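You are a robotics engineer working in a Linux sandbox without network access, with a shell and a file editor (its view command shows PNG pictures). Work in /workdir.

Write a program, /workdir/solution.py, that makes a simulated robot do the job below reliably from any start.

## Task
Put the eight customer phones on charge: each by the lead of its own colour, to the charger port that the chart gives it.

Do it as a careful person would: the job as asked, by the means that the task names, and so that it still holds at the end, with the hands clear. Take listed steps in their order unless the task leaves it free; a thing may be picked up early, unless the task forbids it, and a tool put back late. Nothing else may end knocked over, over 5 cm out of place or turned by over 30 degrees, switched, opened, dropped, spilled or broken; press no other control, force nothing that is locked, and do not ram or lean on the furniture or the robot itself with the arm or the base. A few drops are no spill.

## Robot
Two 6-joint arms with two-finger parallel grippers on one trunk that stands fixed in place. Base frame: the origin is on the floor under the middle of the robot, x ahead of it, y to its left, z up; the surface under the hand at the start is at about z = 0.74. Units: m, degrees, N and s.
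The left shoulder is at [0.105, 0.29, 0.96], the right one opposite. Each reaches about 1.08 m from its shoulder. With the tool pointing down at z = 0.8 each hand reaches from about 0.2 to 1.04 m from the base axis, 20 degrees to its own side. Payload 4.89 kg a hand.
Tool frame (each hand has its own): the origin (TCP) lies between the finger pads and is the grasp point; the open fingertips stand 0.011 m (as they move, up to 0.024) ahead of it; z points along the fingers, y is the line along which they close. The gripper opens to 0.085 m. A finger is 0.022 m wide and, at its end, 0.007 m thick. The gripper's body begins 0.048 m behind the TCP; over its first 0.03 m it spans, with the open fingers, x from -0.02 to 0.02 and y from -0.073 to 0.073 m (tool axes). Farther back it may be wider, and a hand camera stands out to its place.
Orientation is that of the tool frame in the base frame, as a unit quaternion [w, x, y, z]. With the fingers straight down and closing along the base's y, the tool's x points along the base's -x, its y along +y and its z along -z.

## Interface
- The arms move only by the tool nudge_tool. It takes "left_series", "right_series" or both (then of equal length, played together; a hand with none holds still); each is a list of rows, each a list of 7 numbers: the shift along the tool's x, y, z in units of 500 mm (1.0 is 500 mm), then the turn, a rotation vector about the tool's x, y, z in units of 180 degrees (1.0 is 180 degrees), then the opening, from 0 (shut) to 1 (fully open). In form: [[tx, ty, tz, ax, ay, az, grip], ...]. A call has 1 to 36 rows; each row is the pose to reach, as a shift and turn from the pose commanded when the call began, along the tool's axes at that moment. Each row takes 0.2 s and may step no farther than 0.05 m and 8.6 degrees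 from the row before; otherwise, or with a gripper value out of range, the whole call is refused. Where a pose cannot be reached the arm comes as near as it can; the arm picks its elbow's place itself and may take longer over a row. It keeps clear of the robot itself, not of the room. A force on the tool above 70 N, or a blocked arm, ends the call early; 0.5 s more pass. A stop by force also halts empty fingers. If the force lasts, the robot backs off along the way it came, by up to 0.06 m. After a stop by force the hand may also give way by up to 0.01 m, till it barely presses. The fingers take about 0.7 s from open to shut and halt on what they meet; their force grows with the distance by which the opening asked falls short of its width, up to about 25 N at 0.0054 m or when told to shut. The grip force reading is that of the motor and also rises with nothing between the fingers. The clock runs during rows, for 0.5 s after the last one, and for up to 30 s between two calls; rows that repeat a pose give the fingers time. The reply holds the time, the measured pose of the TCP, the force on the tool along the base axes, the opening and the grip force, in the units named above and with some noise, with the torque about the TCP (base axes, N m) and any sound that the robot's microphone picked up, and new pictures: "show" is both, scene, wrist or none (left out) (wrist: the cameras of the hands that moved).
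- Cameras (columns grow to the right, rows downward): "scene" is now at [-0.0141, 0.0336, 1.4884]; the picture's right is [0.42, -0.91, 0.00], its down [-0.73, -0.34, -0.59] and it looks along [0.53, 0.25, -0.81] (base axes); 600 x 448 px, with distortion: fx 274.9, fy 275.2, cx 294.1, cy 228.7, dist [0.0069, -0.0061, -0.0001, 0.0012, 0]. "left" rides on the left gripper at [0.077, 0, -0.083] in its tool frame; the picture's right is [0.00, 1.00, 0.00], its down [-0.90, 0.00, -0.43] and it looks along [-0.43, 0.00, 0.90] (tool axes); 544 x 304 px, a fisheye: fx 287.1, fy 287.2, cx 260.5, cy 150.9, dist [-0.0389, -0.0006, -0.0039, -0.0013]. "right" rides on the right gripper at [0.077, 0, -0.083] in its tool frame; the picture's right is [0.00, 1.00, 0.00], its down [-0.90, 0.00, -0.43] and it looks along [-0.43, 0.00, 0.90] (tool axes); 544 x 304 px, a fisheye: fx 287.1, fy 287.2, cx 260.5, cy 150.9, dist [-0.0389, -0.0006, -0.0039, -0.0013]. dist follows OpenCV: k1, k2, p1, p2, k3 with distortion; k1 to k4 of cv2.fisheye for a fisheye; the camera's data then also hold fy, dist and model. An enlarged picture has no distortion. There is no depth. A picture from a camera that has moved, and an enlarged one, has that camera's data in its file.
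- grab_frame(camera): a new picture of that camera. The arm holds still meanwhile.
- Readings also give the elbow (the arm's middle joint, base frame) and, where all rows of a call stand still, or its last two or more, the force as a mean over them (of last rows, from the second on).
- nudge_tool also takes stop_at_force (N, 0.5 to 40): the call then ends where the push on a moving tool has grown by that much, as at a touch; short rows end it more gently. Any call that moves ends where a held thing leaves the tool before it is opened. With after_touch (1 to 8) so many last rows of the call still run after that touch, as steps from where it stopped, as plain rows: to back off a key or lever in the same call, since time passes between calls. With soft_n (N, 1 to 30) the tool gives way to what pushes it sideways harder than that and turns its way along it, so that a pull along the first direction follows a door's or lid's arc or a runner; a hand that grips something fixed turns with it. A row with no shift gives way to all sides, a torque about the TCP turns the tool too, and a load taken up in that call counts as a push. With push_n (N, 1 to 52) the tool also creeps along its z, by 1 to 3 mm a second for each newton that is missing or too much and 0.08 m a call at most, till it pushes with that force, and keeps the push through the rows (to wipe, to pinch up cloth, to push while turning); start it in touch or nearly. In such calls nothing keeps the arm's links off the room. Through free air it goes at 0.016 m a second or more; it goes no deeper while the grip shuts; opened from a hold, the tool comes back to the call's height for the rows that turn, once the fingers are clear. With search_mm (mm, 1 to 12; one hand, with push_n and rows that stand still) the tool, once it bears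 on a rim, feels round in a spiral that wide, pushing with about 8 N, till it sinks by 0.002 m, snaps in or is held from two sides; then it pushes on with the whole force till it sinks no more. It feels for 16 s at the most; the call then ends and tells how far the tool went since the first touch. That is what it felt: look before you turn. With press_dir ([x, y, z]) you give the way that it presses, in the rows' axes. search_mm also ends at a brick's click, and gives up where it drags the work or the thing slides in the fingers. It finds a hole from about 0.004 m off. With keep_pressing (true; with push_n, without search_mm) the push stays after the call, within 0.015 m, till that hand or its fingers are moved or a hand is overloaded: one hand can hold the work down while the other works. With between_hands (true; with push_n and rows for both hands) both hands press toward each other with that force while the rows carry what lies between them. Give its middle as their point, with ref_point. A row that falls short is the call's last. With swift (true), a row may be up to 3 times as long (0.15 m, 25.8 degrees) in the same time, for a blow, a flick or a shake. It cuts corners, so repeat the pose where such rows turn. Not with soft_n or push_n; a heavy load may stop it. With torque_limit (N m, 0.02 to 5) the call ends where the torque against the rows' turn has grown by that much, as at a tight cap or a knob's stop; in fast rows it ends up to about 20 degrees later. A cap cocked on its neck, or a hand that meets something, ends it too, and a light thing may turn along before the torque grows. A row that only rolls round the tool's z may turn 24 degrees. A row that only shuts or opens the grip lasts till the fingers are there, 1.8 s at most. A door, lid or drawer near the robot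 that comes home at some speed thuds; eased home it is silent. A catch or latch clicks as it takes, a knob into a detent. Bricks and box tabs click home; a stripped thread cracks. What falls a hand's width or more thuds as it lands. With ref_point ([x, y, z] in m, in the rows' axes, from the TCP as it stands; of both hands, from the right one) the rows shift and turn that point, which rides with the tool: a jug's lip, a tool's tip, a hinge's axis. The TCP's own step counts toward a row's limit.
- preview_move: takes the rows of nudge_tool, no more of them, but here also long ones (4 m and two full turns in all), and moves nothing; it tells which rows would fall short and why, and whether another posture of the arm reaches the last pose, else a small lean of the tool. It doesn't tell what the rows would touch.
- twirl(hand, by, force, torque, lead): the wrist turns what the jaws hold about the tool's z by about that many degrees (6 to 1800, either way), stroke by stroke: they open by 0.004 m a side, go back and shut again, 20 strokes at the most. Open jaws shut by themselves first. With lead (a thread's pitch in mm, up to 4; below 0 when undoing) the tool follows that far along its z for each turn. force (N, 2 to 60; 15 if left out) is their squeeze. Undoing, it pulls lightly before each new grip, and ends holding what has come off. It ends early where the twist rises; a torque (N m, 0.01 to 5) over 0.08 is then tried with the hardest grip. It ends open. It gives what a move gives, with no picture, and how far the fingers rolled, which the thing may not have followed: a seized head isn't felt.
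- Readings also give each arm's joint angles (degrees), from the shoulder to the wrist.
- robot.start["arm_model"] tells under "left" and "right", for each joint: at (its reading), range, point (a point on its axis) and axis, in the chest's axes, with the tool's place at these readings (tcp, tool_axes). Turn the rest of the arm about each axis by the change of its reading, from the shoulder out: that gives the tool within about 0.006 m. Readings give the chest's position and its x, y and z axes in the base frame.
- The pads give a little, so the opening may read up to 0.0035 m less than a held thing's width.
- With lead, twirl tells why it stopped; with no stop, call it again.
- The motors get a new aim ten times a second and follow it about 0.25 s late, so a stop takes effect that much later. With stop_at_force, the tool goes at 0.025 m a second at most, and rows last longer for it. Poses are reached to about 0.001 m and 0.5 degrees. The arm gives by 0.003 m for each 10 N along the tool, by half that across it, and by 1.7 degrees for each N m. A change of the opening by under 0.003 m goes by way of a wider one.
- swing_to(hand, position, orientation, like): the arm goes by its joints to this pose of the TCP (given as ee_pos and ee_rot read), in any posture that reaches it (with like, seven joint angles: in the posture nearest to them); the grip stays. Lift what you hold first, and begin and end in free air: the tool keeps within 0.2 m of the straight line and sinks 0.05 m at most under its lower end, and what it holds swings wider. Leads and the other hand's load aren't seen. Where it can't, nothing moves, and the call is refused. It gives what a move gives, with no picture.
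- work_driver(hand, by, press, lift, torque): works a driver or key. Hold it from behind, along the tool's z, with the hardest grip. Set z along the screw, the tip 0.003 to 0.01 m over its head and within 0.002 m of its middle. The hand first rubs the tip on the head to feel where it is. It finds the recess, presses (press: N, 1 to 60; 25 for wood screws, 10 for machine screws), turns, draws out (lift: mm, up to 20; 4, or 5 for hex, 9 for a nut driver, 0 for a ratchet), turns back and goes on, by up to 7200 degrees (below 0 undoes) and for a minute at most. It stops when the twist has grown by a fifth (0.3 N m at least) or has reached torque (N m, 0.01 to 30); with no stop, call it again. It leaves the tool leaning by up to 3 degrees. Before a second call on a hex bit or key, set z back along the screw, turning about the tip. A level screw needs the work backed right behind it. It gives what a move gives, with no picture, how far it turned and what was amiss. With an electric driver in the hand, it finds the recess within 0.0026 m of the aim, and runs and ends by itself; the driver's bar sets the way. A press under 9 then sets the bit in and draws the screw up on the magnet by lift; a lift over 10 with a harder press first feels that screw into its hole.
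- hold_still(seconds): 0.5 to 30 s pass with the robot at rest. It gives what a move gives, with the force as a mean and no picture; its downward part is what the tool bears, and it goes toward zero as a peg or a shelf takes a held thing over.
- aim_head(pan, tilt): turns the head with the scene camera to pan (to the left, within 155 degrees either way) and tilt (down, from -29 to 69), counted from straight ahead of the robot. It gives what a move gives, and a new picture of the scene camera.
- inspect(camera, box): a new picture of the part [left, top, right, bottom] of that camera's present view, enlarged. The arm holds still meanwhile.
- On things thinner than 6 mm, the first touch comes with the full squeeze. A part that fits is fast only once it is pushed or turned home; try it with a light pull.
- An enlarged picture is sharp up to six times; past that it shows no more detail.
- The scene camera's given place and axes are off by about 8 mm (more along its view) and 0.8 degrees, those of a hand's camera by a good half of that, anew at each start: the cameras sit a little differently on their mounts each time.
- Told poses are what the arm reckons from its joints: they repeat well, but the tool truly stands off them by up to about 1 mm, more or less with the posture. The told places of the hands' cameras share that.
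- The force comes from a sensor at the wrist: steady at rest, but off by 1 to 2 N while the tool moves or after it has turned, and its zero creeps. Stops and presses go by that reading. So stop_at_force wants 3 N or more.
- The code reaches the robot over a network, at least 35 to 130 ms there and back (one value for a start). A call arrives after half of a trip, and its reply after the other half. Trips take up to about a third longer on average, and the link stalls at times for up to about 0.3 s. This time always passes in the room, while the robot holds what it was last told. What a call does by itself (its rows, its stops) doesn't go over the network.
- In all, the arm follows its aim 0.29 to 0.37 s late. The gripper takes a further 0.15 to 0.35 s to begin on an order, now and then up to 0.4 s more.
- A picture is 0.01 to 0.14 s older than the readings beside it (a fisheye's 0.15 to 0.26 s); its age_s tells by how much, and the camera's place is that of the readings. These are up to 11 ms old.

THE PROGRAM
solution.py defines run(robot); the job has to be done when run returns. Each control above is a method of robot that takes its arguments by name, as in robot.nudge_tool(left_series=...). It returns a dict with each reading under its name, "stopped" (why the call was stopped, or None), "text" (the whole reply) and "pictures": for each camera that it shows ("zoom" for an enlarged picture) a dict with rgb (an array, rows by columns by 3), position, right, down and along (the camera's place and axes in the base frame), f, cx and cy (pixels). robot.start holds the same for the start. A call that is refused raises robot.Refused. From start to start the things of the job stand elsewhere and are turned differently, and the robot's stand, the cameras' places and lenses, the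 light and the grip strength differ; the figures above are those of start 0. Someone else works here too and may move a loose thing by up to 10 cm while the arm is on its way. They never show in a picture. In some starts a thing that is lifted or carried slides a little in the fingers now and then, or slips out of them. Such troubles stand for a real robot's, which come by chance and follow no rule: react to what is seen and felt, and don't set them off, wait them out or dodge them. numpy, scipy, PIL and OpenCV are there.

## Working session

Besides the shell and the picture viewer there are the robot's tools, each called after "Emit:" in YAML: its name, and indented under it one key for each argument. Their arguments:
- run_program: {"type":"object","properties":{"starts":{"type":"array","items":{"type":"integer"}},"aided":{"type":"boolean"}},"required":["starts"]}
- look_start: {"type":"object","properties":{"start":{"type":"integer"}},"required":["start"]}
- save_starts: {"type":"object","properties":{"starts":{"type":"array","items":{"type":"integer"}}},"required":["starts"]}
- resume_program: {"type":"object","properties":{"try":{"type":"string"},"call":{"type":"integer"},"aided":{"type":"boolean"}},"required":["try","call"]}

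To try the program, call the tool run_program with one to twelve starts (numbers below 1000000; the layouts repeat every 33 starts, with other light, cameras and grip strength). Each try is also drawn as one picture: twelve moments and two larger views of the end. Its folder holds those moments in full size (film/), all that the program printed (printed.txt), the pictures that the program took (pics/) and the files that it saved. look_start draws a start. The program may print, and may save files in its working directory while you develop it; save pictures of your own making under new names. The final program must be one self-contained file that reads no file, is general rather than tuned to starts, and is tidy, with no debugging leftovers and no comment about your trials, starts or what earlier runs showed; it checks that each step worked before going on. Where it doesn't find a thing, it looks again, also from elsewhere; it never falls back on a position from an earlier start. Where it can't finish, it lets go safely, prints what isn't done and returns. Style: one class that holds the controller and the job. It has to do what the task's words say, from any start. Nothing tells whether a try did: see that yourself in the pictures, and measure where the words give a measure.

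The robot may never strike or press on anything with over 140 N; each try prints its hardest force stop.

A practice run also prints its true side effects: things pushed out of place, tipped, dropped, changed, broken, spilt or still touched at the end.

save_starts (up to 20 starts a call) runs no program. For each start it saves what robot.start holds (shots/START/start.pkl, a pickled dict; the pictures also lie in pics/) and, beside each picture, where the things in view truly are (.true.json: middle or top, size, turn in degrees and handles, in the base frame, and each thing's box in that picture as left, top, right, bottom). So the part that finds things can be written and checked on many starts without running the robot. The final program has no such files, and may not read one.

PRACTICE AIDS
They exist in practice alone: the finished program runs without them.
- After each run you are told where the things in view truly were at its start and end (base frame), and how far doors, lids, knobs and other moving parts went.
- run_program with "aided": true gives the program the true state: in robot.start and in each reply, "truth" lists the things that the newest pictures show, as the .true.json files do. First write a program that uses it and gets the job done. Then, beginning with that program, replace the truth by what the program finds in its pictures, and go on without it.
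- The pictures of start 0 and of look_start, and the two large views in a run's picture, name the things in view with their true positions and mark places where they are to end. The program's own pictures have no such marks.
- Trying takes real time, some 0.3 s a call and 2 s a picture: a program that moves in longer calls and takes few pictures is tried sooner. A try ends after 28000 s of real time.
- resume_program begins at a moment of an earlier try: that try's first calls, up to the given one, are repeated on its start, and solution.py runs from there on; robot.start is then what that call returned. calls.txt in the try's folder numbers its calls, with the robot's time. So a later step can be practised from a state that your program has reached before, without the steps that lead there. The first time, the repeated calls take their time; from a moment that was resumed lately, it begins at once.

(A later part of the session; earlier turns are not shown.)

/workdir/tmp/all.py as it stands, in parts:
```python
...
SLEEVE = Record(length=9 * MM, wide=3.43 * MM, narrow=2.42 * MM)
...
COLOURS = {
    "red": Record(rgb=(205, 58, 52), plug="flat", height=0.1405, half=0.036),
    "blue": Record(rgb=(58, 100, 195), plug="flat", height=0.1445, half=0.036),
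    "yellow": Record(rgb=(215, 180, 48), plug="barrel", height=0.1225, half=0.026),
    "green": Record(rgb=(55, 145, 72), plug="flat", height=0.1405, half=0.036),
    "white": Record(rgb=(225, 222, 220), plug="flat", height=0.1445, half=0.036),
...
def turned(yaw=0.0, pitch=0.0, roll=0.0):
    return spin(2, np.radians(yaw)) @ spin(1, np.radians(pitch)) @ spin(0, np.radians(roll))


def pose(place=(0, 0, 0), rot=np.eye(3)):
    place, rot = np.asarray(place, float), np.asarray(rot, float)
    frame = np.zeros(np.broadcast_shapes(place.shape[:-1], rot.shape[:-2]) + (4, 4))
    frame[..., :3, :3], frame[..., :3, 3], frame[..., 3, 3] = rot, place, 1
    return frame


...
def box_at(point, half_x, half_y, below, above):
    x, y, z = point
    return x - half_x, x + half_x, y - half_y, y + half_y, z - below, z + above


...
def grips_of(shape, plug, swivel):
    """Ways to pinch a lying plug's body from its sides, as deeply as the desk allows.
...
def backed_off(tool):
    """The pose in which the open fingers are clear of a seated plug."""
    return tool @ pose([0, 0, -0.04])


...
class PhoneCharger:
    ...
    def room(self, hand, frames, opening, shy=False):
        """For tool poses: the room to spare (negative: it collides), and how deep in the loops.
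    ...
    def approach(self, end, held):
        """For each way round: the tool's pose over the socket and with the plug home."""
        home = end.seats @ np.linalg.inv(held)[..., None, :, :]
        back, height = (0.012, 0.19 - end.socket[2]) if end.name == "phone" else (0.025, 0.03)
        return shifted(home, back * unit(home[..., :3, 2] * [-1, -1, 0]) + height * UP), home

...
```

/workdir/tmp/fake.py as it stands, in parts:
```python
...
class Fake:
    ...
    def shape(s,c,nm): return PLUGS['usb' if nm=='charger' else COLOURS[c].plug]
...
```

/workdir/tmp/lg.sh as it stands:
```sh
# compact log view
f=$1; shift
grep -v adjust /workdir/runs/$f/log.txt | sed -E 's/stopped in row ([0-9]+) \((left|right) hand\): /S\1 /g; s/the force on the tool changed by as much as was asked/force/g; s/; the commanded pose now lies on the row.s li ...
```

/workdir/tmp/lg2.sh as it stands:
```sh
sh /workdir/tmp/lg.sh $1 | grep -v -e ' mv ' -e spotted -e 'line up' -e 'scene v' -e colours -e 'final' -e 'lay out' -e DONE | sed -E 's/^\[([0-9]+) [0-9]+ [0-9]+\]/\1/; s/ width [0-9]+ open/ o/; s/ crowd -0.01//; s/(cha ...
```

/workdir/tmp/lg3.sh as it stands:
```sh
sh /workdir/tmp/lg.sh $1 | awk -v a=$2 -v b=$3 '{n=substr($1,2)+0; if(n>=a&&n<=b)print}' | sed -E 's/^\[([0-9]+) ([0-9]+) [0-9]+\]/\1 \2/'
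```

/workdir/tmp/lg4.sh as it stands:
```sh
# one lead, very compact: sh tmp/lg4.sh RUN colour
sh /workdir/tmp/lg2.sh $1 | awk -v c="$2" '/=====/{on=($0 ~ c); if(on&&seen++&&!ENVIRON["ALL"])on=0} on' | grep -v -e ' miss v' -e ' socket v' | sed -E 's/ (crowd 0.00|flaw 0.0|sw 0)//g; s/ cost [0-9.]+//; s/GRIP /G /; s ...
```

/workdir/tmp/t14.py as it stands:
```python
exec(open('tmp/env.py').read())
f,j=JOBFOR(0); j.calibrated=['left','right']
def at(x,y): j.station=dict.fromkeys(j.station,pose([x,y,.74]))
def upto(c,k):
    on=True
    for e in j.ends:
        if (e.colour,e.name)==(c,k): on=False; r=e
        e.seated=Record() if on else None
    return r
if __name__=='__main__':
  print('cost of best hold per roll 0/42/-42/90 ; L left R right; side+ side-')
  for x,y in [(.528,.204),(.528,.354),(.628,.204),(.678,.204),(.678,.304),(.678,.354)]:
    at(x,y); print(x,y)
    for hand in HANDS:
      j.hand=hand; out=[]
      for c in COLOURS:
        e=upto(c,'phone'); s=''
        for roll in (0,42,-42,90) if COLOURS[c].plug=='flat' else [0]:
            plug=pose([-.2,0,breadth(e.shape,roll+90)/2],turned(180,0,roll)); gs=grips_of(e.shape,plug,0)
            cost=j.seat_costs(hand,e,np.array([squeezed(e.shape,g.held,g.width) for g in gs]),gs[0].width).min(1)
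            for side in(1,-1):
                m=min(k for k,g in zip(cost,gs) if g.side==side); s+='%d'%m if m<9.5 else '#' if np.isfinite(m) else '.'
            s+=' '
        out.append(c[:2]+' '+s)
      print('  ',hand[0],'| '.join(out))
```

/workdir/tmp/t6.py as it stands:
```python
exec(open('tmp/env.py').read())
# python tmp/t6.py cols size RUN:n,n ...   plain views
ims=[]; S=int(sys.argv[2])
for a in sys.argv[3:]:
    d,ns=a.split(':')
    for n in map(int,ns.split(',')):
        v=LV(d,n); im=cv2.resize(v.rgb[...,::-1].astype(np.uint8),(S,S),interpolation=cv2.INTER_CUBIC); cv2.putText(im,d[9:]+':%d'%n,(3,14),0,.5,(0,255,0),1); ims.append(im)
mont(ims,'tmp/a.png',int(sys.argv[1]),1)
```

```bash
cd /workdir; cat > tmp/t22.py <<'E'
__name__='x'; exec(open('tmp/t14.py').read())
j.hand='left'
def boxes(extra):
    def f():
        out=[]
        for end in j.ends:
            if end.seated:
                out+=[box_at(end.socket, *abs(end.seats[0, :2, 1:3]) @ [end.shape.width, end.shape.thick] / 2,0,end.shape.length), box_at(end.socket,.002,.002,0,end.shape.length+SLEEVE.length+extra)]
        return out
    return f
for name,fn_,op in (('now',j.seated_plugs,.020),('two',boxes(.012),.015),('two+0',boxes(0),.015)):
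  j.seated_plugs=fn_; print(name)
  for x,y in [(.678,.204)]:
    at(x,y)
    for c in COLOURS:
        if COLOURS[c].plug!='flat': continue
        e=upto(c,'phone'); plug=pose([-.2,0,.0054],turned(180,0,43)); s=''
        for g in grips_of(e.shape,plug,0):
            if g.side<0 or g.slope>90: continue
            b,home=j.approach(e,g.held); r=j.room('left',np.array([b,home,backed_off(home)]),op)[0].min(0)
            s+=' %d:%.0f/%.0f'%(g.slope,*np.maximum(r*1000,-99))
        print('  ',c[:2],s)
E
python tmp/t22.py
```

```text
now
   re  30:-17/3 35:-29/3 42:-45/-99 50:-60/-99 58:-73/-99 65:-83/-99 72:-93/-99 79:-99/-99 85:-99/-99 90:-99/-99
   bl  30:-7/3 35:-8/-99 42:-19/-99 50:-34/-99 58:-48/-99 65:-59/-99 72:-69/-99 79:-80/-99 85:-92/-99 90:-99/-99
   gr  30:0/-99 35:-2/-99 42:-6/-99 50:-12/-99 58:-16/-99 65:-14/-99 72:-18/-99 79:-27/-99 85:-35/-99 90:-41/-99
   wh  30:-7/-99 35:-8/-99 42:-8/-99 50:-8/-99 58:-6/-99 65:-4/-99 72:-7/-99 79:-22/-99 85:-26/-99 90:-19/-99
   pu  30:0/-99 35:-2/-99 42:-6/-99 50:-12/-99 58:-16/-99 65:-14/-99 72:-12/-99 79:-22/-99 85:-18/-99 90:-19/-99
   pi  30:-7/-99 35:-8/-99 42:-8/-99 50:-8/-99 58:-6/-99 65:-4/-99 72:-7/-99 79:-19/-99 85:-17/-99 90:-20/-99
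two
   re  30:-17/3 35:-29/3 42:-45/-99 50:-60/-99 58:-73/-99 65:-83/-99 72:-93/-99 79:-99/-99 85:-99/-99 90:-99/-99
   bl  30:-7/3 35:-7/-99 42:-19/-99 50:-34/-99 58:-48/-99 65:-59/-99 72:-69/-99 79:-80/-99 85:-92/-99 90:-99/-99
   gr  30:2/-99 35:-1/-99 42:-6/-99 50:-10/-99 58:-11/-99 65:-9/-99 72:-18/-99 79:-27/-99 85:-35/-99 90:-41/-99
   wh  30:-7/-99 35:-7/-99 42:-7/-99 50:-5/-99 58:-3/-99 65:-1/-99 72:-4/-99 79:-20/-99 85:-20/-99 90:-19/-99
   pu  30:2/-99 35:-1/-99 42:-6/-99 50:-10/-99 58:-11/-99 65:-9/-99 72:-8/-99 79:-16/-99 85:-18/-99 90:-19/-99
   pi  30:-7/-99 35:-7/-99 42:-7/-99 50:-5/-99 58:-3/-99 65:-1/-99 72:-5/-99 79:-12/-99 85:-17/-99 90:-20/-99
two+0
   re  30:-17/3 35:-29/3 42:-45/-99 50:-60/-99 58:-73/-99 65:-83/-99 72:-93/-99 79:-99/-99 85:-99/-99 90:-99/-99
   bl  30:3/3 35:-3/-99 42:-19/-99 50:-34/-99 58:-48/-99 65:-59/-99 72:-69/-99 79:-80/-99 85:-92/-99 90:-99/-99
   gr  30:3/-99 35:3/-99 42:3/-99 50:1/-99 58:-4/-99 65:-8/-99 72:-18/-99 79:-27/-99 85:-35/-99 90:-41/-99
   wh  30:3/-99 35:3/-99 42:2/-99 50:1/-99 58:0/-99 65:-0/-99 72:-1/-99 79:-11/-99 85:-20/-99 90:-19/-99
   pu  30:3/-99 35:3/-99 42:3/-99 50:1/-99 58:-4/-99 65:-7/-99 72:-8/-99 79:-13/-99 85:-18/-99 90:-19/-99
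   pi  30:3/-99 35:3/-99 42:2/-99 50:1/-99 58:0/-99 65:-0/-99 72:-1/-99 79:-8/-99 85:-17/-99 90:-20/-99
```

```bash
cd /workdir; python tmp/depths.py 014 yellow,orange | cut -c1-150; grep -B4 "no free way" runs/013_start{102,107,114}/log.txt runs/014_start{25,114}/log.txt | grep -v END | cut -c6-150 | sed 's/log.txt//; s/err.*//'
```

```text
usb 34 first-go 32 snap at 8N 0
  heights at 8N: [3.6, 3.7, 3.7, 3.9, 3.9, 4.0, 4.1, 4.1, 4.1, 4.1, 4.1, 4.2, 4.4, 4.5, 4.5, 4.5, 4.5, 4.5, 4.5, 4.6, 4.6, 4.6, 4.7, 4.7, 4.7, 4.7, 4.
   yellow 114 291 T w 16.7 7.5 - SP*
   blue 25 264 T w 16.8 10.7 - SP*
flat 24 first-go 16 snap at 8N 13
  heights at 8N: [5.6, 5.7, 6.3]
   red 112 188 F w 11.5 - - -
   green 118 447 F w 11.2 5.8 4.7 0.4 8.9 - SP 8.4 -
   blue 25 330 F w 12.8 -2.1 8.0 0.2 6.2 - -
   blue 25 359 F w 10.8 3.6 9.1 3.9 8.9 3.9 8.7 - SP -
barrel 8 first-go 8 snap at 8N 8
  heights at 8N: []
013_start102/-[183 340 677]   mv l 4 (-238.1 -93.7 24.4 | 100 48 0) 
013_start102/-[184 341 679]   mv l 1 (-238.1 -93.7 24.4 | 100 48 0) 
013_start102/-[184 341 679] landing 190
013_start102/-[185 343 683]   mv l 3 (-242.5 -69.9 63.7 | 100 48 0) 
013_start102/:[185 343 685] TROUBLE RuntimeError: no free way for the arm

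013_start107/-[459 820 2052]   mv l 4 (-149.6 -213.5 23.9 | 71 49 -0) 
013_start107/-[460 821 2055]   mv l 1 (-149.5 -213.4 23.9 | 71 49 0) 
013_start107/-[460 821 2056] landing 190
013_start107/-[461 823 2059]   mv l 3 (-141.7 -190.5 62.7 | 71 49 0) 
013_start107/:[461 823 2062] TROUBLE RuntimeError: no free way for the arm

013_start114/-[134 229 506] landing 190
013_start114/-[135 230 509]   mv l 3 (-102.6 112.3 63.8 | 105 48 0) 
013_start114/-[137 240 530]   mv l 39 (-30.6 133.8 120.9 | -43 -42 0) 
013_start114/-[138 240 533] hold v38 (1.3 2.3 -3.1 | -46.5 0.1 -1.9) 0.66 0.84 n25
013_start114/:[138 240 533] TROUBLE RuntimeError: no free way for the arm

014_start25/-[46 78 153] RELEASE (-82.8 -98.2 5.9 | -57 0 -9)
014_start25/-[47 80 156]   mv l 1 (-88.9 -88.6 26.0 | -58 12 0) 
014_start25/-[48 81 157]   mv l 3 (-84.8 -94.2 75.7 | -58 12 0) 
014_start25/-[48 81 157] line up red charger (-83.2 -98.2 5.3 | -57 0 -9)
014_start25/:[48 81 157] TROUBLE RuntimeError: no free way for the arm

014_start114/-[358 600 1483]   mv l 9 (-235.5 46.8 302.7 | 102 10 7) 
014_start114/-[359 600 1485] survey [-0.2   0.04  0.  ] 92
014_start114/-[360 601 1487]   mv l 2 (-240.7 32.9 300.0 | 103 13 5) 
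014_start114/-[361 601 1489] survey [-0.19  0.    0.  ] 93
014_start114/:[361 601 1489] TROUBLE RuntimeError: no free way for the arm
```

```bash
cd /workdir; sh tmp/lg4.sh 014_start114 green; sh tmp/lg4.sh 014_start25 green;  grep -h "pop" runs/014_start114/log.txt | head -3 | cut -c1-220; sh tmp/lg4.sh 013_start124 yellow; sh tmp/lg4.sh 013_start112 white; sh tmp/lg4.sh 013_start114 pink; python tmp/t6.py 3 600 014_start25:113,120 014_start114:83 013_start107:95,99 014_start2:53
```

```text
337 ===== green
341 m85 (-77 174 4.4 | -82 0 0) .75
341 m85 (-79 173 13 | -107 -28 -179) .47 ; G d0 s79 x1 flaw .1 k0
346 TROUBLE it slipped out of the fingers
346 RELEASE (-202 19 15 | -97 0 -0)
348 CHECK pops 1
357 seen 1.00 1.00 .00 1.00 1.00 1.00 1.00 1.00 1.00 1.00 1.00 1.00 1.00 1.00 1.00 1.00 v91 ; sv [-.2 .04] 92 ; sv [-.19 .] 93
361 TROUBLE no free way for the arm ; sv [-.24 .03] 94 ; sv [-.19 .] 95 ; sv [-.22 .24] 96
371 m98 (-107 340 11 | -49 -8 163) .51 ; G None ; sv [-.16 .36] 99
377 m101 (-105 340 7.5 | -46 -1 44) .84
379 m102 (-105 340 7.7 | -46 -1 43) .72
379 m102 (-104 342 6.8 | -40 6 40) .46 ; G d0 s108 x1 flaw 6.0 k43 sw -60
385 RELEASE (-199 201 27 | -150 0 44)
391 m104 (-202 199 6.4 | -157 -0 45) .91 ; G d0 s85 x1 flaw .8 k45
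397 RELEASE (-245 115 18 | -138 0 -0)
403 m106 (-244 119 4.4 | -141 0 1) .88 ; G d1 s50 x1 flaw .1 k1
409 hv107 .94 ; T3(1.6)
412 RELEASE (1.2 44 60 | -1 88 179) ; sv [-.15 .17] 108
421 m110 (-107 181 7.1 | 153 -1 65) .79 ; G d1 s72 x1 flaw 3.3 k79
424 CURL 60
427 RELEASE (-170 120 13 | -148 -0 53) ; sv [-.17 .12] 111
435 m113 (-167 129 5.2 | 174 0 64) .74
437 m114 (-167 129 5.4 | 174 1 65) .81
439 m115 (-167 129 5.5 | 174 0 65) .92 ; G d1 s72 x1 flaw 4.7 k79
442 CURL 30
445 RELEASE (-165 153 12 | -178 -0 53) ; sv [-.17 .15] 116
453 m118 (-161 154 5.7 | 168 0 56) .92
455 m119 (-161 154 5.8 | 168 0 56) .92 ; G d1 s58 x1 flaw 1.8 k50
461 hv120 .99
465 X still free [ 1.3 -1.5 1.6] v121
466 X in [-.6 .2 5.6] False
468 X still hang [ . .2 -.4] v122
470 X x1 [-1. 3.2 6.3] [-.2 . .5] S5 force
471 X leant [-1. 3.2 6.3] [-1.5 -3.5 3.1]
472 X risen [-.2 5.9 16] [ .5 .3 -.5]
474 X still after [.6 .2 .2] v123
475 X in [-.6 -.2 3.9] False
477 X still hang [-.3 -.2 -2.7] v124
479 X x-1 [-.9 -3.1 4.2] [.4 .2 .2] S5 force
480 X leant [-.6 -3.5 4.1] [ .8 1.4 -.2]
481 X risen [-1.4 -5.1 16] [-.4 .1 -.8]
483 X still after [-.2 -.3 -.4] v125
484 hv126 .94 ; T2(.0)
486 RELEASE (110 17 140 | 5 90 -85)
489 END seated 6 pics 126 real 2028 lay:reph lay:reph lay:blph lay:blph lay:blph lay:blph lay:blph lay:blph lay:blph lay:blph T:it_slipped_out_of T:no_free_way_for lay:grph lay:grph
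436 ===== green
440 m116 (-159 167 13 | -103 -15 -42) .00 ; G None
444 m118 (-157 164 6.9 | -97 5 -50) .00 ; G None ; sv [-.15 .21] 119 ; sv [-.04 .11] 120
452 m122 (-36 112 7.6 | -28 17 160) .29 ; G None
456 m124 (-58 118 8.9 | 176 -19 31) .26 ; G None ; GRIP None ; sv [-.09 .21] 125 ; sv [-.05 .11] 126 ; GRIP None ; sv [-.22 .24] 127 ; sv [-.19 .] 128
468 m130 (-57 97 18 | 163 -31 13) .26 ; G None ; sv [-.05 .11] 131 ; GRIP None ; sv [.19 .21] 132 ; sv [.25 .] 133 ; sv [-.08 -.24] 134 ; sv [-.22 -.27] 135 ; sv [ .19 -.23] 136
480 FAILED green
480 END seated 5 pics 136 real 2260 T:no_free_way_for lay:reph lay:reph MISS:reph MISS:reph MISS:reph T:its_plug_did_not lay:reph T:it_has_shifted_in lay:reph UNPLUG:rech lay:blph T:there_is_no_room lay:blph MISS:blph T
[346 588 1443]   mv l 32 (-200.3 37.8 36.1 | 83 11 0) err [ 0.4 -0.  -0.1] F [-3.5 -1.3 -0.3] w 2.3 heard: pop, thud
[348 591 1452] CHECK pops 1
148 ===== yellow
152 m44 (-66 134 4.9 | -53 0 -1) .95 ; G d1 s50 x1 k-1
159 hv45 .95 ; T3(-.3) ; sv [-.19 -.02] 46
171 m48 (-174 -8.2 5.5 | -161 25 31) .97 ; G None ; sv [-.19 .] 49 ; sv [-.08 -.24] 50 ; sv [-.09 .21] 51 ; sv [.25 .] 52 ; sv [.19 .21] 53
181 UNPLUG
194 m55 (-206 189 5.0 | 84 24 0) .96
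196 m56 (-206 189 4.8 | 84 24 0) .95 ; G d1 s35 x1 k0
202 hv57 .92 ; T3(1.4) ; sv [-.18 -.05] 58
214 m60 (-76 -14 7.7 | 176 49 -82) .94 ; G d1 s42 x1 k-82
220 hv61 .86 ; T3(1.0)
339 ===== white ; sv [-.08 -.24] 80
345 m82 (-105 -177 3.2 | 122 0 6) .88 ; G d1 s42 x1 flaw 1.7 k6
351 hv83 .96 ; T3(.2) ; sv [-.19 -.11] 84
363 m86 (-129 -156 5.8 | -161 0 124) .87 ; G d1 s65 x1 flaw 1.8 k130
369 hv87 .70 ; F8(-16)
381 TROUBLE it slipped out of the fingers ; sv [ .08 -.02] 90 ; sv [.25 .] 91 ; sv [ .19 -.23] 92 ; sv [-.19 .] 93 ; sv [-.08 -.24] 94 ; sv [-.09 .21] 95 ; sv [-.22 -.27] 96
397 UNPLUG
411 m98 (-232 -140 6.8 | -71 1 45) .85
413 m99 (-232 -140 6.4 | -71 2 45) .86 ; G d1 s65 x1 k45
419 hv100 .87 ; T3(.9) ; sv [-.19 -.11] 101
431 m103 (-60 -56 10 | 118 -11 63) .76 ; G d0 s135 x-1 flaw 4.7 k63 sw 15 ; sv [-.22 -.07] 104
446 m106 (-129 -49 4.8 | -120 8 1) .89 ; G d1 s58 x1 k1
452 hv107 .84 ; T6(-1.1)
663 ===== pink
667 m176 (201 -149 4.6 | 85 1 -2) .91 ; G d1 s42 x1 k-2
674 hv177 .96 ; T3(.7) ; sv [-.15 .08] 178
686 m180 (-67 77 5.8 | 113 -0 108) .79 ; G d0 s125 x1 flaw 4.1 k108 sw 15 ; sv [-.2 .05] 181
700 m183 (-171 32 4.5 | 143 9 -42) .94 ; G d1 s58 x1 k-42
706 hv184 .80 ; T3(-.1)
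713 CHECK pops 0
726 seen .56 1.00 1.00 .90 1.00 1.00 1.00 1.00 1.00 1.00 1.00 .99 1.00 .99 1.00 1.00 v195
```

View /workdir/tmp/a.png

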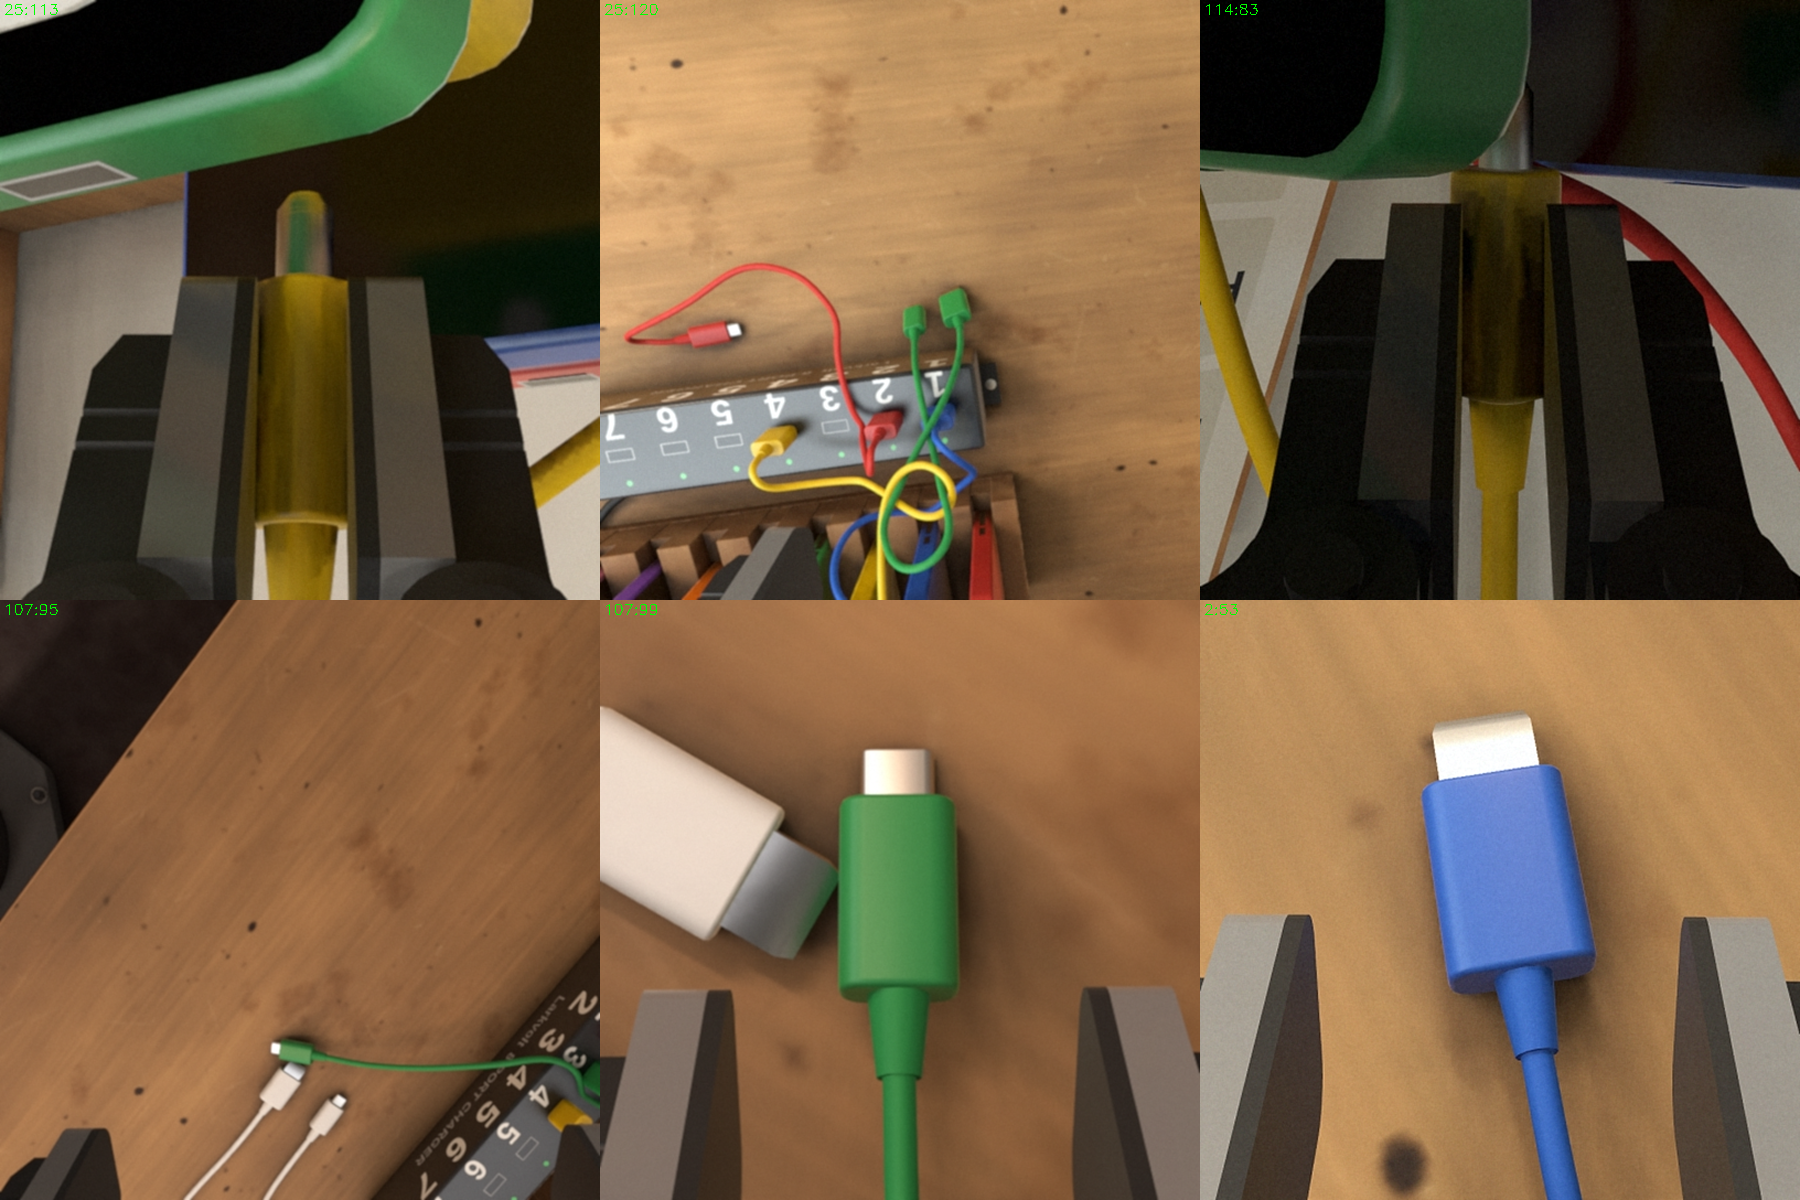

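```bash
cd /workdir; sh tmp/lg4.sh 014_start25 yellow | grep -v " X " ; sh tmp/lg3.sh 014_start25 368 412 | cut -c1-110 | grep -v "line up"; ls shots | wc -l;  python tmp/t6.py 3 600 014_start25:14,99,100,101,105,107
```

```text
380 ===== yellow
384 m103 (-64 136 5.2 | -53 0 0) .94 ; G d1 s58 x1 k0
391 hv104 .89 ; T3(3.6)
394 RELEASE (.5 15 58 | 1 89 -179) ; sv [-.19 -.02] 105
403 m107 (-159 -46 3.9 | -158 21 29) .89 ; G d1 s42 x1 k29
409 hv108 .78
431 hv114 .84 ; T2(-.1)
433 RELEASE (110 50 122 | 48 89 -162)
368 651 mv l 3 (96.1 72.8 172.9 | 39 -43 1) err [-1.9 0.4 -3.6] F [ 2.7 -1.6 7.7] w 10.8 went: [-0.0023, 0.000
369 652 mv l 1 (95.7 73.9 176.6 | 39 -43 1) err [-0.4 1.1 -4.3] F [ 0.3 -0.5 -2.2] w 10.8 
369 652 PUSH False calls 10 (-7.7 -1.8 -2.4 | -0.9 -0.3 0.0)
370 652 miss v99
371 656 mv l 16 (96.8 70.5 176.9 | 38 -43 2) err [-0.4 -1.1 -0.1] F [-0.7 0.1 0.2] w 10.8 
372 657 mv l 4 (87.5 62.8 214.5 | 38 -43 2) err [-0.6 -1. 0.1] F [-0.3 -0.1 -0.2] w 10.8 
373 657 socket v100 [ 2.4 -1.2 0. ]
374 657 hold v101 (0.2 0.2 0.1 | 1.1 0.3 -0.5) 0.97 0.97 n3
375 660 mv l 6 (100.9 72.0 178.3 | 39 -43 1) err [0.7 0.2 0.2] F [-0.9 0.3 0.9] w 10.8 
376 663 mv l 14 (100.3 71.1 174.6 | 39 -44 1) err [ 0.3 -0.8 13.1] F [ 0. -0.7 1.1] w 10.8 S14 force
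377 666 mv l 17 (99.6 73.7 169.9 | 39 -43 1) err [-0.3 0. 8.4] F [-1.9 -0.5 1.4] w 10.8 heard: snap S16 force
377 666 PUSH True calls 3 (-0.8 -0.7 -1.9 | 0.0 -0.2 -0.4)
377 666 RELEASE (113.0 85.7 145.3 | -155 90 -65)
378 668 mv l 1 (100.6 74.1 170.0 | 39 -43 1) err [1. 0.4 0.1] F [-0.4 0. 0.8] w 19.6 
379 669 mv l 3 (78.7 56.5 199.2 | 39 -43 1) err [-0.4 0.5 -0.1] F [ 0.3 -0.5 0.4] w 19.6 
380 671 mv l 3 (31.9 21.2 253.1 | 36 -47 1) err [-0.1 0.8 -0.1] F [-0.6 0.2 0.4] w 19.6 
380 671 DONE blue
380 671 ===== yellow
380 671 spotted v95 w17 0.85(-66.8 137.9 5.0 | -57 0 0) 0.51(-85.5 172.3 5.0 | 101 0 90)
380 671 spotted v95 w10 0.59(-105.3 192.1 5.0 | 122 0 0) 0.50(-71.6 160.9 5.0 | 86 0 0) 0.45(-50.5 175.7 5.0 |
380 671 spotted v79 w17 0.71(-68.5 137.0 5.0 | -59 0 0)
380 671 spotted v79 w10 0.53(-73.4 161.4 5.0 | 87 0 0)
380 671 spotted v63 w17 0.70(-51.5 170.5 5.0 | 135 0 90)
380 671 spotted v63 w10 0.67(-49.8 168.7 5.0 | 136 0 0)
380 671 spotted v61 w17 0.97(-32.7 159.2 5.0 | -48 0 90) 0.94(-63.2 138.4 5.0 | -52 0 0) 0.65(-170.7 260.3 5.0
380 671 spotted v61 w10 0.95(-33.6 160.1 5.0 | -48 0 0) 0.59(-170.9 259.2 5.0 | 133 0 0) 0.58(-128.3 208.5 5.0
380 671 spotted v60 w17 0.96(-33.7 157.7 5.0 | -49 0 90) 0.94(-64.2 136.9 5.0 | -54 0 0) 0.58(-156.4 297.7 5.0
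380 671 spotted v60 w10 0.95(-34.5 158.7 5.0 | -49 0 -0) 0.58(-171.5 258.5 5.0 | 135 0 0) 0.53(-154.2 298.5 5.
381 675 mv l 13 (-116.8 143.8 98.8 | 103 3 -8) err [-0. -1. -0.4] F [-0.3 -1.1 -0.6] w 40.8 
383 677 mv l 6 (-85.9 167.3 72.9 | 128 25 0) err [-0.5 0.1 -0.4] F [-0.6 -1.3 -1. ] w 30.8 
384 677 measured [102, 103] (-64.0 136.8 5.2 | -53 0 0) 0.94
384 677 GRIP charger left direct 1 slope 58 side 1 width 17 open 31 crowd 0.00 flaw 0.0 skew 0 sw 0 cost 1.0
385 678 mv l 2 (-79.5 155.7 42.7 | 127 31 0) err [-0.5 -0.6 0.6] F [-1.4 -1.3 -0.9] w 30.8 
386 680 mv l 4 (-78.5 157.3 25.7 | 128 32 -0) err [ 0.4 1.1 -0.4] F [-1.4 -1.3 -0.7] w 30.8 
387 681 mv l 1 (-78.8 157.5 26.4 | 128 32 -0) err [-0.3 0.2 0.7] F [-1.8 -1.6 2.1] w 17.2 
387 681 landing 190
388 683 mv l 3 (-89.1 170.6 71.2 | 128 32 -0) err [ 0.1 -0.3 -0.4] F [-1.1 -1.4 -1.8] w 17.2 
390 693 mv l 40 (-46.0 15.2 116.2 | 0 -58 0) err [-0.2 0.4 -0.4] F [0.5 0.3 0.6] w 17.2 
391 693 hold v104 (2.2 0.2 -0.5 | -0.5 0.5 0.7) 0.47 0.89 n2
392 695 mv l 5 (-20.8 14.8 100.1 | -1 -57 2) err [ 0.2 -0. -0.4] F [0.5 0.6 0.8] w 17.2 
393 697 mv l 15 (-20.6 14.8 93.1 | -1 -58 2) err [ 0.1 -0.1 11.6] F [-0.2 0.3 -0.2] w 16.8 S11 force
394 701 mv l 13 (-20.9 15.0 85.2 | -1 -58 1) err [-0.3 0.2 11. ] F [ 1.6 -0.5 1. ] w 16.8 heard: snap S13 forc
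394 701 PUSH True calls 3 (3.6 -0.3 -0.5 | -0.4 0.7 -0.0)
394 701 RELEASE (0.5 15.3 58.4 | 1 89 -179)
395 702 mv l 1 (-20.6 14.2 84.4 | -1 -58 1) err [ 0.3 -0.8 -0.8] F [-0.6 -0.1 1.2] w 24.8 
396 704 mv l 3 (-54.9 15.1 107.1 | -1 -58 1) err [-0. 0.6 0.8] F [ 0.2 -0.4 0. ] w 25.2 
397 705 mv l 3 (-124.0 12.5 147.3 | 6 -59 -4) err [-0. -1.1 -0.2] F [-0.4 -0.1 0.1] w 25.2 
398 708 mv l 12 (-174.3 -56.7 302.0 | -37 12 11) err [-0.3 -0.1 0.5] F [-0.4 -0.4 1.8] w 85.2 
399 708 survey [-0.19 -0.02 0. ] 105
399 708 spotted v105 w10 0.95(-158.4 -47.5 5.0 | -162 0 0) 0.53(-32.2 18.2 5.0 | 37 0 0)
400 711 mv l 9 (-91.5 -101.3 83.4 | 10 29 0) err [ 0.8 -0.2 0.4] F [-1. -0.8 0.8] w 33.6 
402 712 mv l 3 (-121.3 -34.2 71.1 | 19 32 -0) err [-1.2 0.5 -0.1] F [-1. -1.3 1.3] w 23.6 
403 712 measured [106, 107] (-159.9 -46.3 3.9 | -158 21 29) 0.89
403 712 GRIP phone left direct 1 slope 42 side 1 width 10 open 24 crowd 0.00 flaw 0.0 skew 29 sw 0 cost 0.2
404 714 mv l 2 (-142.1 -39.6 44.6 | 22 27 0) err [ 0.4 -0.2 -0.2] F [-1. -0.6 1.2] w 23.6 
405 715 mv l 4 (-142.4 -39.5 28.0 | 22 27 0) err [ 0.1 -0.1 -0.8] F [-1.3 -1.5 0.8] w 23.6 
406 716 mv l 1 (-142.4 -39.5 28.0 | 22 27 0) err [0. 0. 0.] F [-1.5 -1.4 0.5] w 10.0 
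407 718 mv l 3 (-129.2 -34.1 75.2 | 22 27 0) err [-0.3 0.1 0.7] F [-1.4 -1.2 0. ] w 10.0 
408 721 mv l 15 (102.5 22.8 217.7 | 74 -42 -0) err [ 0.5 -0.7 1.3] F [-1.7 -1.4 -0.9] w 10.0 
409 721 hold v108 (-1.1 -0.1 0.3 | 0.1 0.3 0.8) 0.77 0.78 n21
410 723 mv l 3 (101.3 36.7 217.4 | 58 -42 1) err [-0.7 0.1 -0.3] F [-0.7 -1. -1.4] w 10.0 
411 727 mv l 15 (101.7 36.6 166.7 | 58 -42 1) err [-0.3 -0. -0.5] F [-1. -1.1 -0.6] w 10.0 
412 727 X still free [-1. -1.1 -0.6] v109
33
```

View /workdir/tmp/a.png

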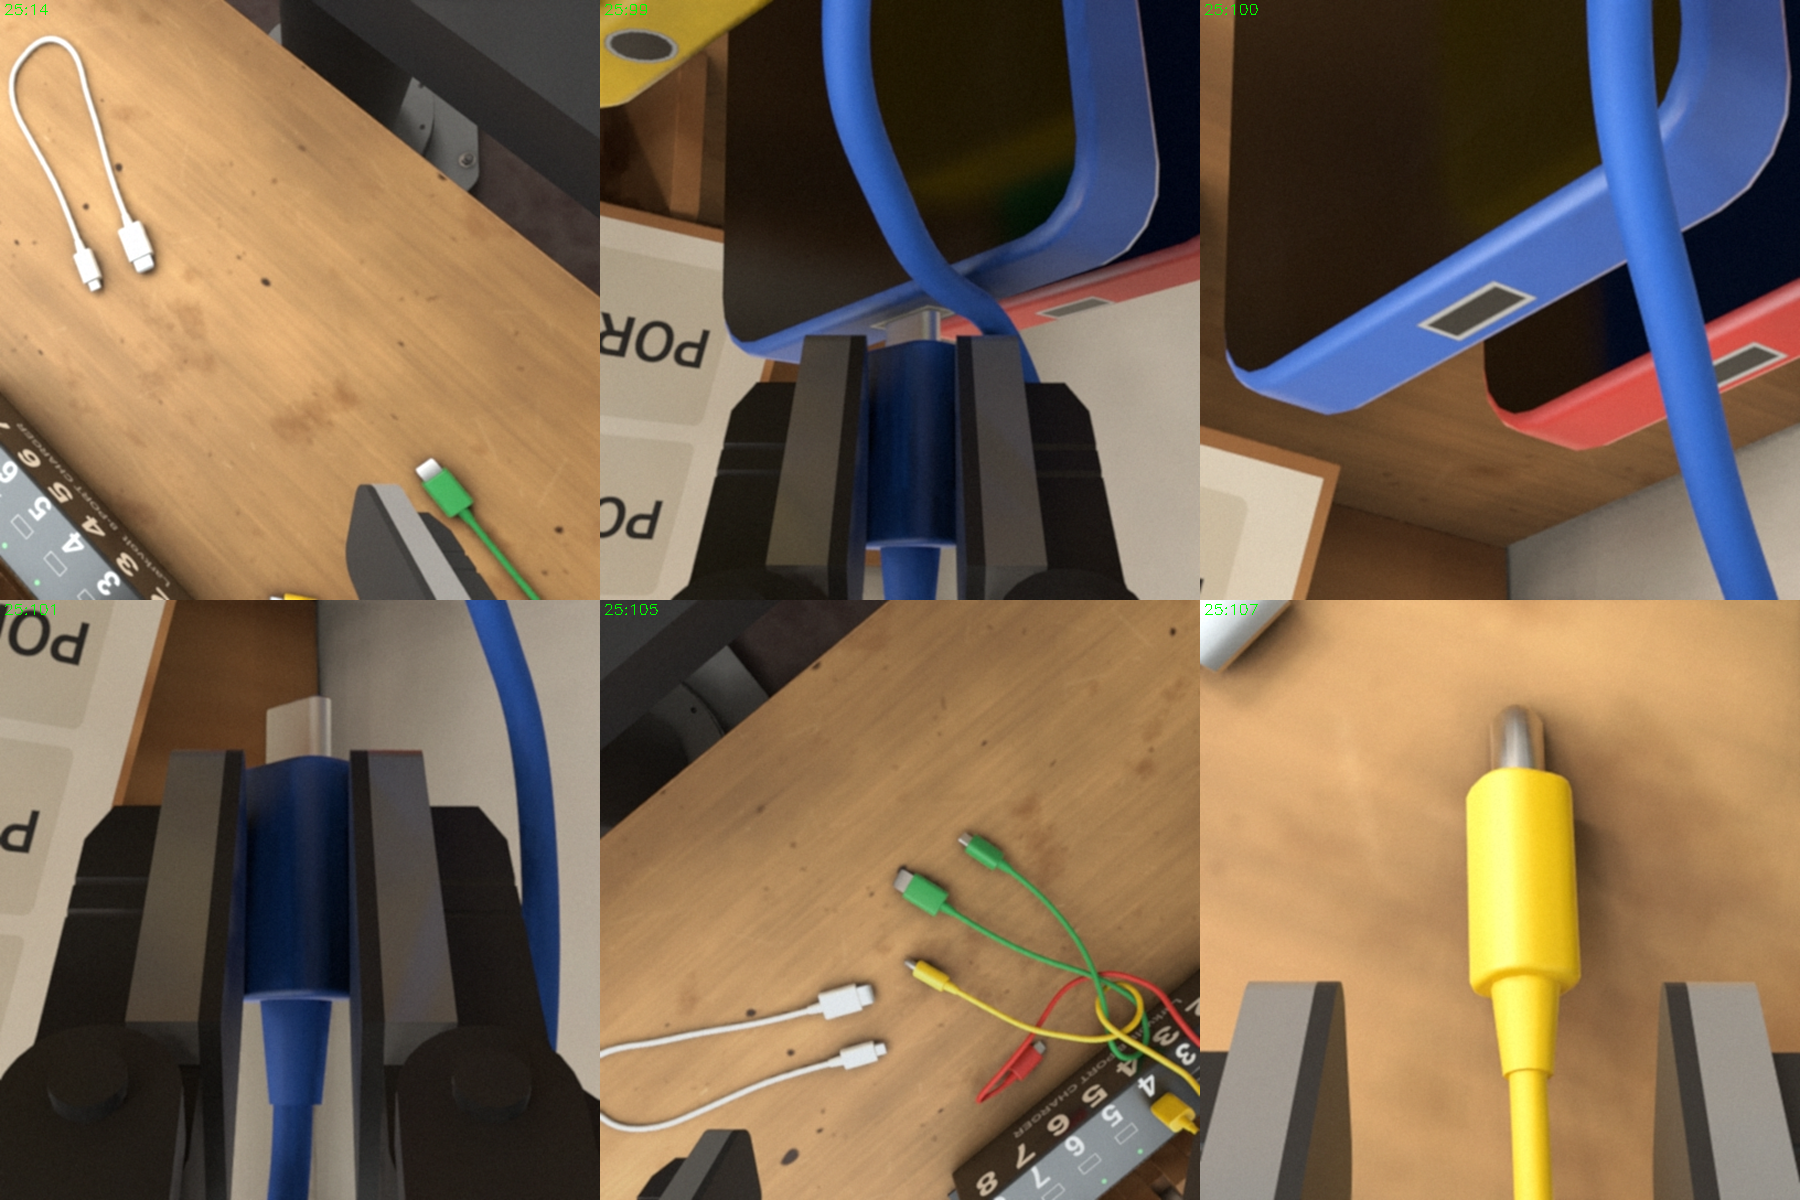

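```bash
cd /workdir; python - <<'E'
import glob,json
for n in range(33):
    T={}
    for f in glob.glob(f'shots/{n}/pics/*.true.json')+glob.glob(f'shots/{n}/*.true.json'):
        d=json.load(open(f)); d=d if isinstance(d,list) else d.get('things',d)
        for t in d: T[t['name']]=t
    o=[k.split()[0]+'%.0f'%(1000*(t['middle'][2]-.742)) for k,t in T.items() if k.endswith(' lead') and t['middle'][2]>.7428]
    if o: print(n,*o,end=' ; ')
E
cat src/c_plug.py | sed -n 150,287p
```

```text
    return best[0], score.max()


def spot_plugs(view, label, shape, random):
    """The likeliest poses of such a plug on the desk, each with its likeness."""
    middle = on_level(view, np.array(view.labels.shape[::-1]) / 2, 0.0)
    mask, per_mm = colour_mask(view, label, middle), pixels_per_mm(view, middle)
    depth = cv2.distanceTransform((mask > 0.5).astype(np.uint8), cv2.DIST_L2, 5) / per_mm
    pixels = np.argwhere((depth > 3) & (depth > cv2.dilate(depth, np.ones((5, 5))) - 0.7))[:, ::-1]
    if not len(pixels):
        return []
    places = on_level(view, random.permutation(pixels)[:300], 5 * MM)
    rots = turned(np.arange(0, 360, 15)[:, None], 0, np.array([0, 90])).reshape(-1, 3, 3)
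    frames = (pose(places[:, None], rots) @ pose([shape.length / 2, 0, 0])).reshape(-1, 4, 4)
    score, found = plug_likeness([view], [mask], shape, frames), []
    while len(found) < 3 and score.max() > 0.4:
        plug, likeness = search_plug([view], [mask], shape, frames[score.argmax()],
                                     np.array([2 * MM, MM, MM, 0.1, 0.07, 0.07]), random)
        yaw, _, roll = Rotation.from_matrix(plug[:3, :3]).as_euler("ZYX", degrees=True)
        middle = on_level(view, project(view, out_of(plug, [-shape.length / 2, 0, 0])), 5 * MM)
        found.append((likeness, pose(middle, turned(yaw, 0, 90 * round(roll / 90)))
                      @ pose([shape.length / 2, 0, 0])))
        for spot in (places[score.argmax() // len(rots)], middle):
            score[np.repeat(np.linalg.norm(places - spot, axis=1), len(rots)) < 0.016] = 0
    return found


def trace_lead(view, label):
    """The places on the desk that the largest patch of this colour covers; none if it is small."""
    mask = cv2.morphologyEx((view.labels == label).astype(np.uint8), cv2.MORPH_OPEN, np.ones((2, 2)))
    patches = cv2.connectedComponents(cv2.dilate(mask, np.ones((15, 15))))[1] * mask
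    largest = 1 + np.bincount(patches.ravel(), minlength=2)[1:].argmax()
    places = on_level(view, np.argwhere(patches == largest)[:, ::-1], CABLE.round)
    if len(places) and len(places) > 200 * pixels_per_mm(view, places[0]) ** 2:
        return places
    return places[:0]


def straight_stretches(places, random):
    """Poses, as of plugs, of straight bits of bare cable among the places that a lead covers."""
    tree, found = cKDTree(places), []
    for place in random.permutation(places)[:40]:
        near = places[tree.query_ball_point(place, 0.014)]
        _, spread, axes = np.linalg.svd((near - near.mean(0)) / np.sqrt(len(near)), False)
        if spread[0] > 7 * MM and spread[1] < 1.6 * MM:
            yaw = np.degrees(np.arctan2(axes[0, 1], axes[0, 0]))
            found.append(pose(near.mean(0), turned(yaw)) @ pose([CABLE.length / 2, 0, 0]))
    return found


def edge_offsets(view, pixels, normals, reach):
    """For each outline point, how far out the nearest strong edge lies and how strong it is."""
    steps = np.arange(-reach - 2, reach + 2.1, 0.5)
    along = normals[:, ::-1] * [1, -1]
    lines = pixels[:, None] + steps[:, None] * normals[:, None]
    profile = sum(sample(view.rgb, lines + s * along[:, None]) for s in (-1.5, 0, 1.5)) / 3
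    slope = ndimage.gaussian_filter1d(profile, 1.8, axis=1, order=1)
    grey = slope.mean(-1, keepdims=True)
    strength = np.linalg.norm(grey + 2 * (slope - grey), axis=-1)
    peaks = (strength[:, 1:-1] >= strength[:, :-2]) & (strength[:, 1:-1] > strength[:, 2:])
    pick = 1 + (peaks * np.sqrt(strength[:, 1:-1]) * np.exp(-(steps[1:-1] / reach) ** 2)).argmax(1)
    before, at, after = (strength[np.arange(len(pick)), pick + k] for k in (-1, 0, 1))
    fine = np.clip((after - before) / np.maximum(2 * at - before - after, 1e-6) / 2, -1, 1)
    return steps[pick] + 0.5 * fine, at * peaks.any(1)


def fit_plug(views, shape, guess, spread, reaches=(1.5, 0.9, 0.5, 0.35)):
    """Draws the plug's outline onto the edges. Gives the pose and the share that lies on one."""
    def placed(six):
        return about_middle(guess, shape, six[:6] * spread)

    def misses(unknowns):
        frame, slack = placed(unknowns), 0.12 * unknowns[6:].reshape(-1, 2)
        return np.concatenate([
            (((project(view, out_of(frame, points)) - edge) / per_mm + shift) * normals).sum(1)
            for view, shift, (points, edge, normals, per_mm) in zip(views, slack, seen)])

    eye = np.eye(6 + 2 * len(views))
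    unknowns = 0 * eye[0]
    for reach in reaches:
        seen, weights, frame = [], [], placed(unknowns)
        for view in views:
            points, normals = plug_outline(view, shape, frame)
            pixels = project(view, out_of(frame, points))
            per_mm = pixels_per_mm(view, frame[:3, 3])
            offset, strength = edge_offsets(view, pixels, normals, max(reach * per_mm, 2.0))
            seen.append((points, pixels + offset[:, None] * normals, normals, per_mm))
            weights.append(np.minimum(strength / 4, 1) * in_picture(view, pixels, reach * per_mm + 3))
        weights = np.concatenate(weights)
        for _ in range(4):
            miss = misses(unknowns)
            slopes = np.stack([misses(unknowns + 0.01 * e) - miss for e in eye], 1) / 0.01
            trust = slopes.T * weights / (1 + (miss / (0.2 * reach)) ** 2) / 0.15 ** 2
            unknowns = unknowns - np.linalg.solve(trust @ slopes + eye, trust @ miss + unknowns)
    return placed(unknowns), np.mean(np.exp(-(misses(unknowns) / 0.2) ** 2) * (weights > 0.3))


def measure_plug(views, label, shape, guess, random):
    """The pose of a plug that lies near the guess, and the share of its outline that is seen."""
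    masks = [colour_mask(view, label, guess[:3, 3]) for view in views]
    spread = np.array([5 * MM, 5 * MM, 5 * MM, 0.5, 0.2, 0.25])
    rough, likeness = max(
        (search_plug(views, masks, shape, about_middle(guess, shape, [0, 0, 0, 0, 0, turn]),
                     spread * wider, random) for turn, wider in ((0, 1), (0, 2.5), (np.pi, 1.5))),
        key=lambda found: found[1])
    if likeness < 0.5:
        return rough, 0.0
    return max((fit_plug(views, shape, rough @ pose(rot=turned(roll=roll)), spread)
                for roll in (0, -25, 25, -50, 50, 90)), key=lambda found: found[1])


def spot_socket(view, place, shape):
    """A phone's socket near this place: an even patch in an even case. None if it is hidden."""
    _, length, width, corner = shape.tip[0]
    hole, case = (np.vstack([ring(0, length + more, width + more, max(corner + more / 2, 0))
                             for more in sizes])[:, [1, 2, 0]]
                  for sizes in ((-2 * MM, -0.5 * MM), (3.2 * MM, 4 * MM)))
    places = place + grid(np.arange(-10, 10.1, 0.25), np.arange(-5, 5.1, 0.25), [0]) * MM
    tints = tint(cv2.GaussianBlur(view.rgb, (0, 0), 0.25 * pixels_per_mm(view, place)))
    inner, outer = (sample(tints, project(view, places[:, None] + part)) for part in (hole, case))
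    uneven = sum(np.linalg.norm(part - part.mean(1, keepdims=True), axis=-1).mean(1)
                 for part in (inner, outer))
    score = np.linalg.norm(inner.mean(1) - outer.mean(1), axis=-1) - 2 * uneven
    return places[score > 0.93 * score.max()].mean(0) if score.max() > 0.15 else None


def standing_share(view, end):
    """How much of the place of a seated plug shows the lead's colour, its phone left aside."""
    heights, known = (3, 12), np.ones(view.colours.shape, np.float32)
    if end.name == "phone":
        phone = box_at(end.socket, COLOURS[end.colour].half, 7 * MM, 0.1, 0)
        heights, known = (10, 25), known * ~hidden_pixels(view, [box_corners(phone)])
    across = unit(np.cross(end.socket - view.frame[:3, 3], UP))
    points = end.socket + MM * grid(np.linspace(-2.5, 2.5, 5), np.linspace(*heights, 8)) @ [across, UP]
    pixels = project(view, points + np.arange(-4, 5)[:, None, None] * MM * across)
    return np.max(sample(known * (view.colours == end.label), pixels).mean(1)
                  / np.maximum(sample(known, pixels).mean(1), 0.55))
Traceback (most recent call last):
  File "<stdin>", line 7, in <module>
KeyError: 'middle'
```

```bash
cd /workdir; python - <<'E'
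import glob,json
for n in range(33):
    T={}
    for f in glob.glob(f'shots/{n}/pics/*.true.json')+glob.glob(f'shots/{n}/*.true.json'):
        d=json.load(open(f)); d=d if isinstance(d,list) else d.get('things',d)
        for t in d: T[t['name']]=t
    z=lambda t:[v for v in t.values() if isinstance(v,list) and len(v)==3][0][2]
    o=[k.split()[0]+'%.0f'%(1000*(z(t)-.742)) for k,t in T.items() if k.endswith(' lead') and z(t)>.7435]
    if o: print(n,*o,end=' ; ')
E
```

```text
0 blue3 ; 2 red2 ; 5 red2 ; 16 red2 ; 22 red4 ; 23 blue6 ; 24 red6 ; 25 yellow2 green2 orange18 ; 28 blue3 ; 30 yellow2 ; 31 red3 green4 ; 32 orange2 ; 
```

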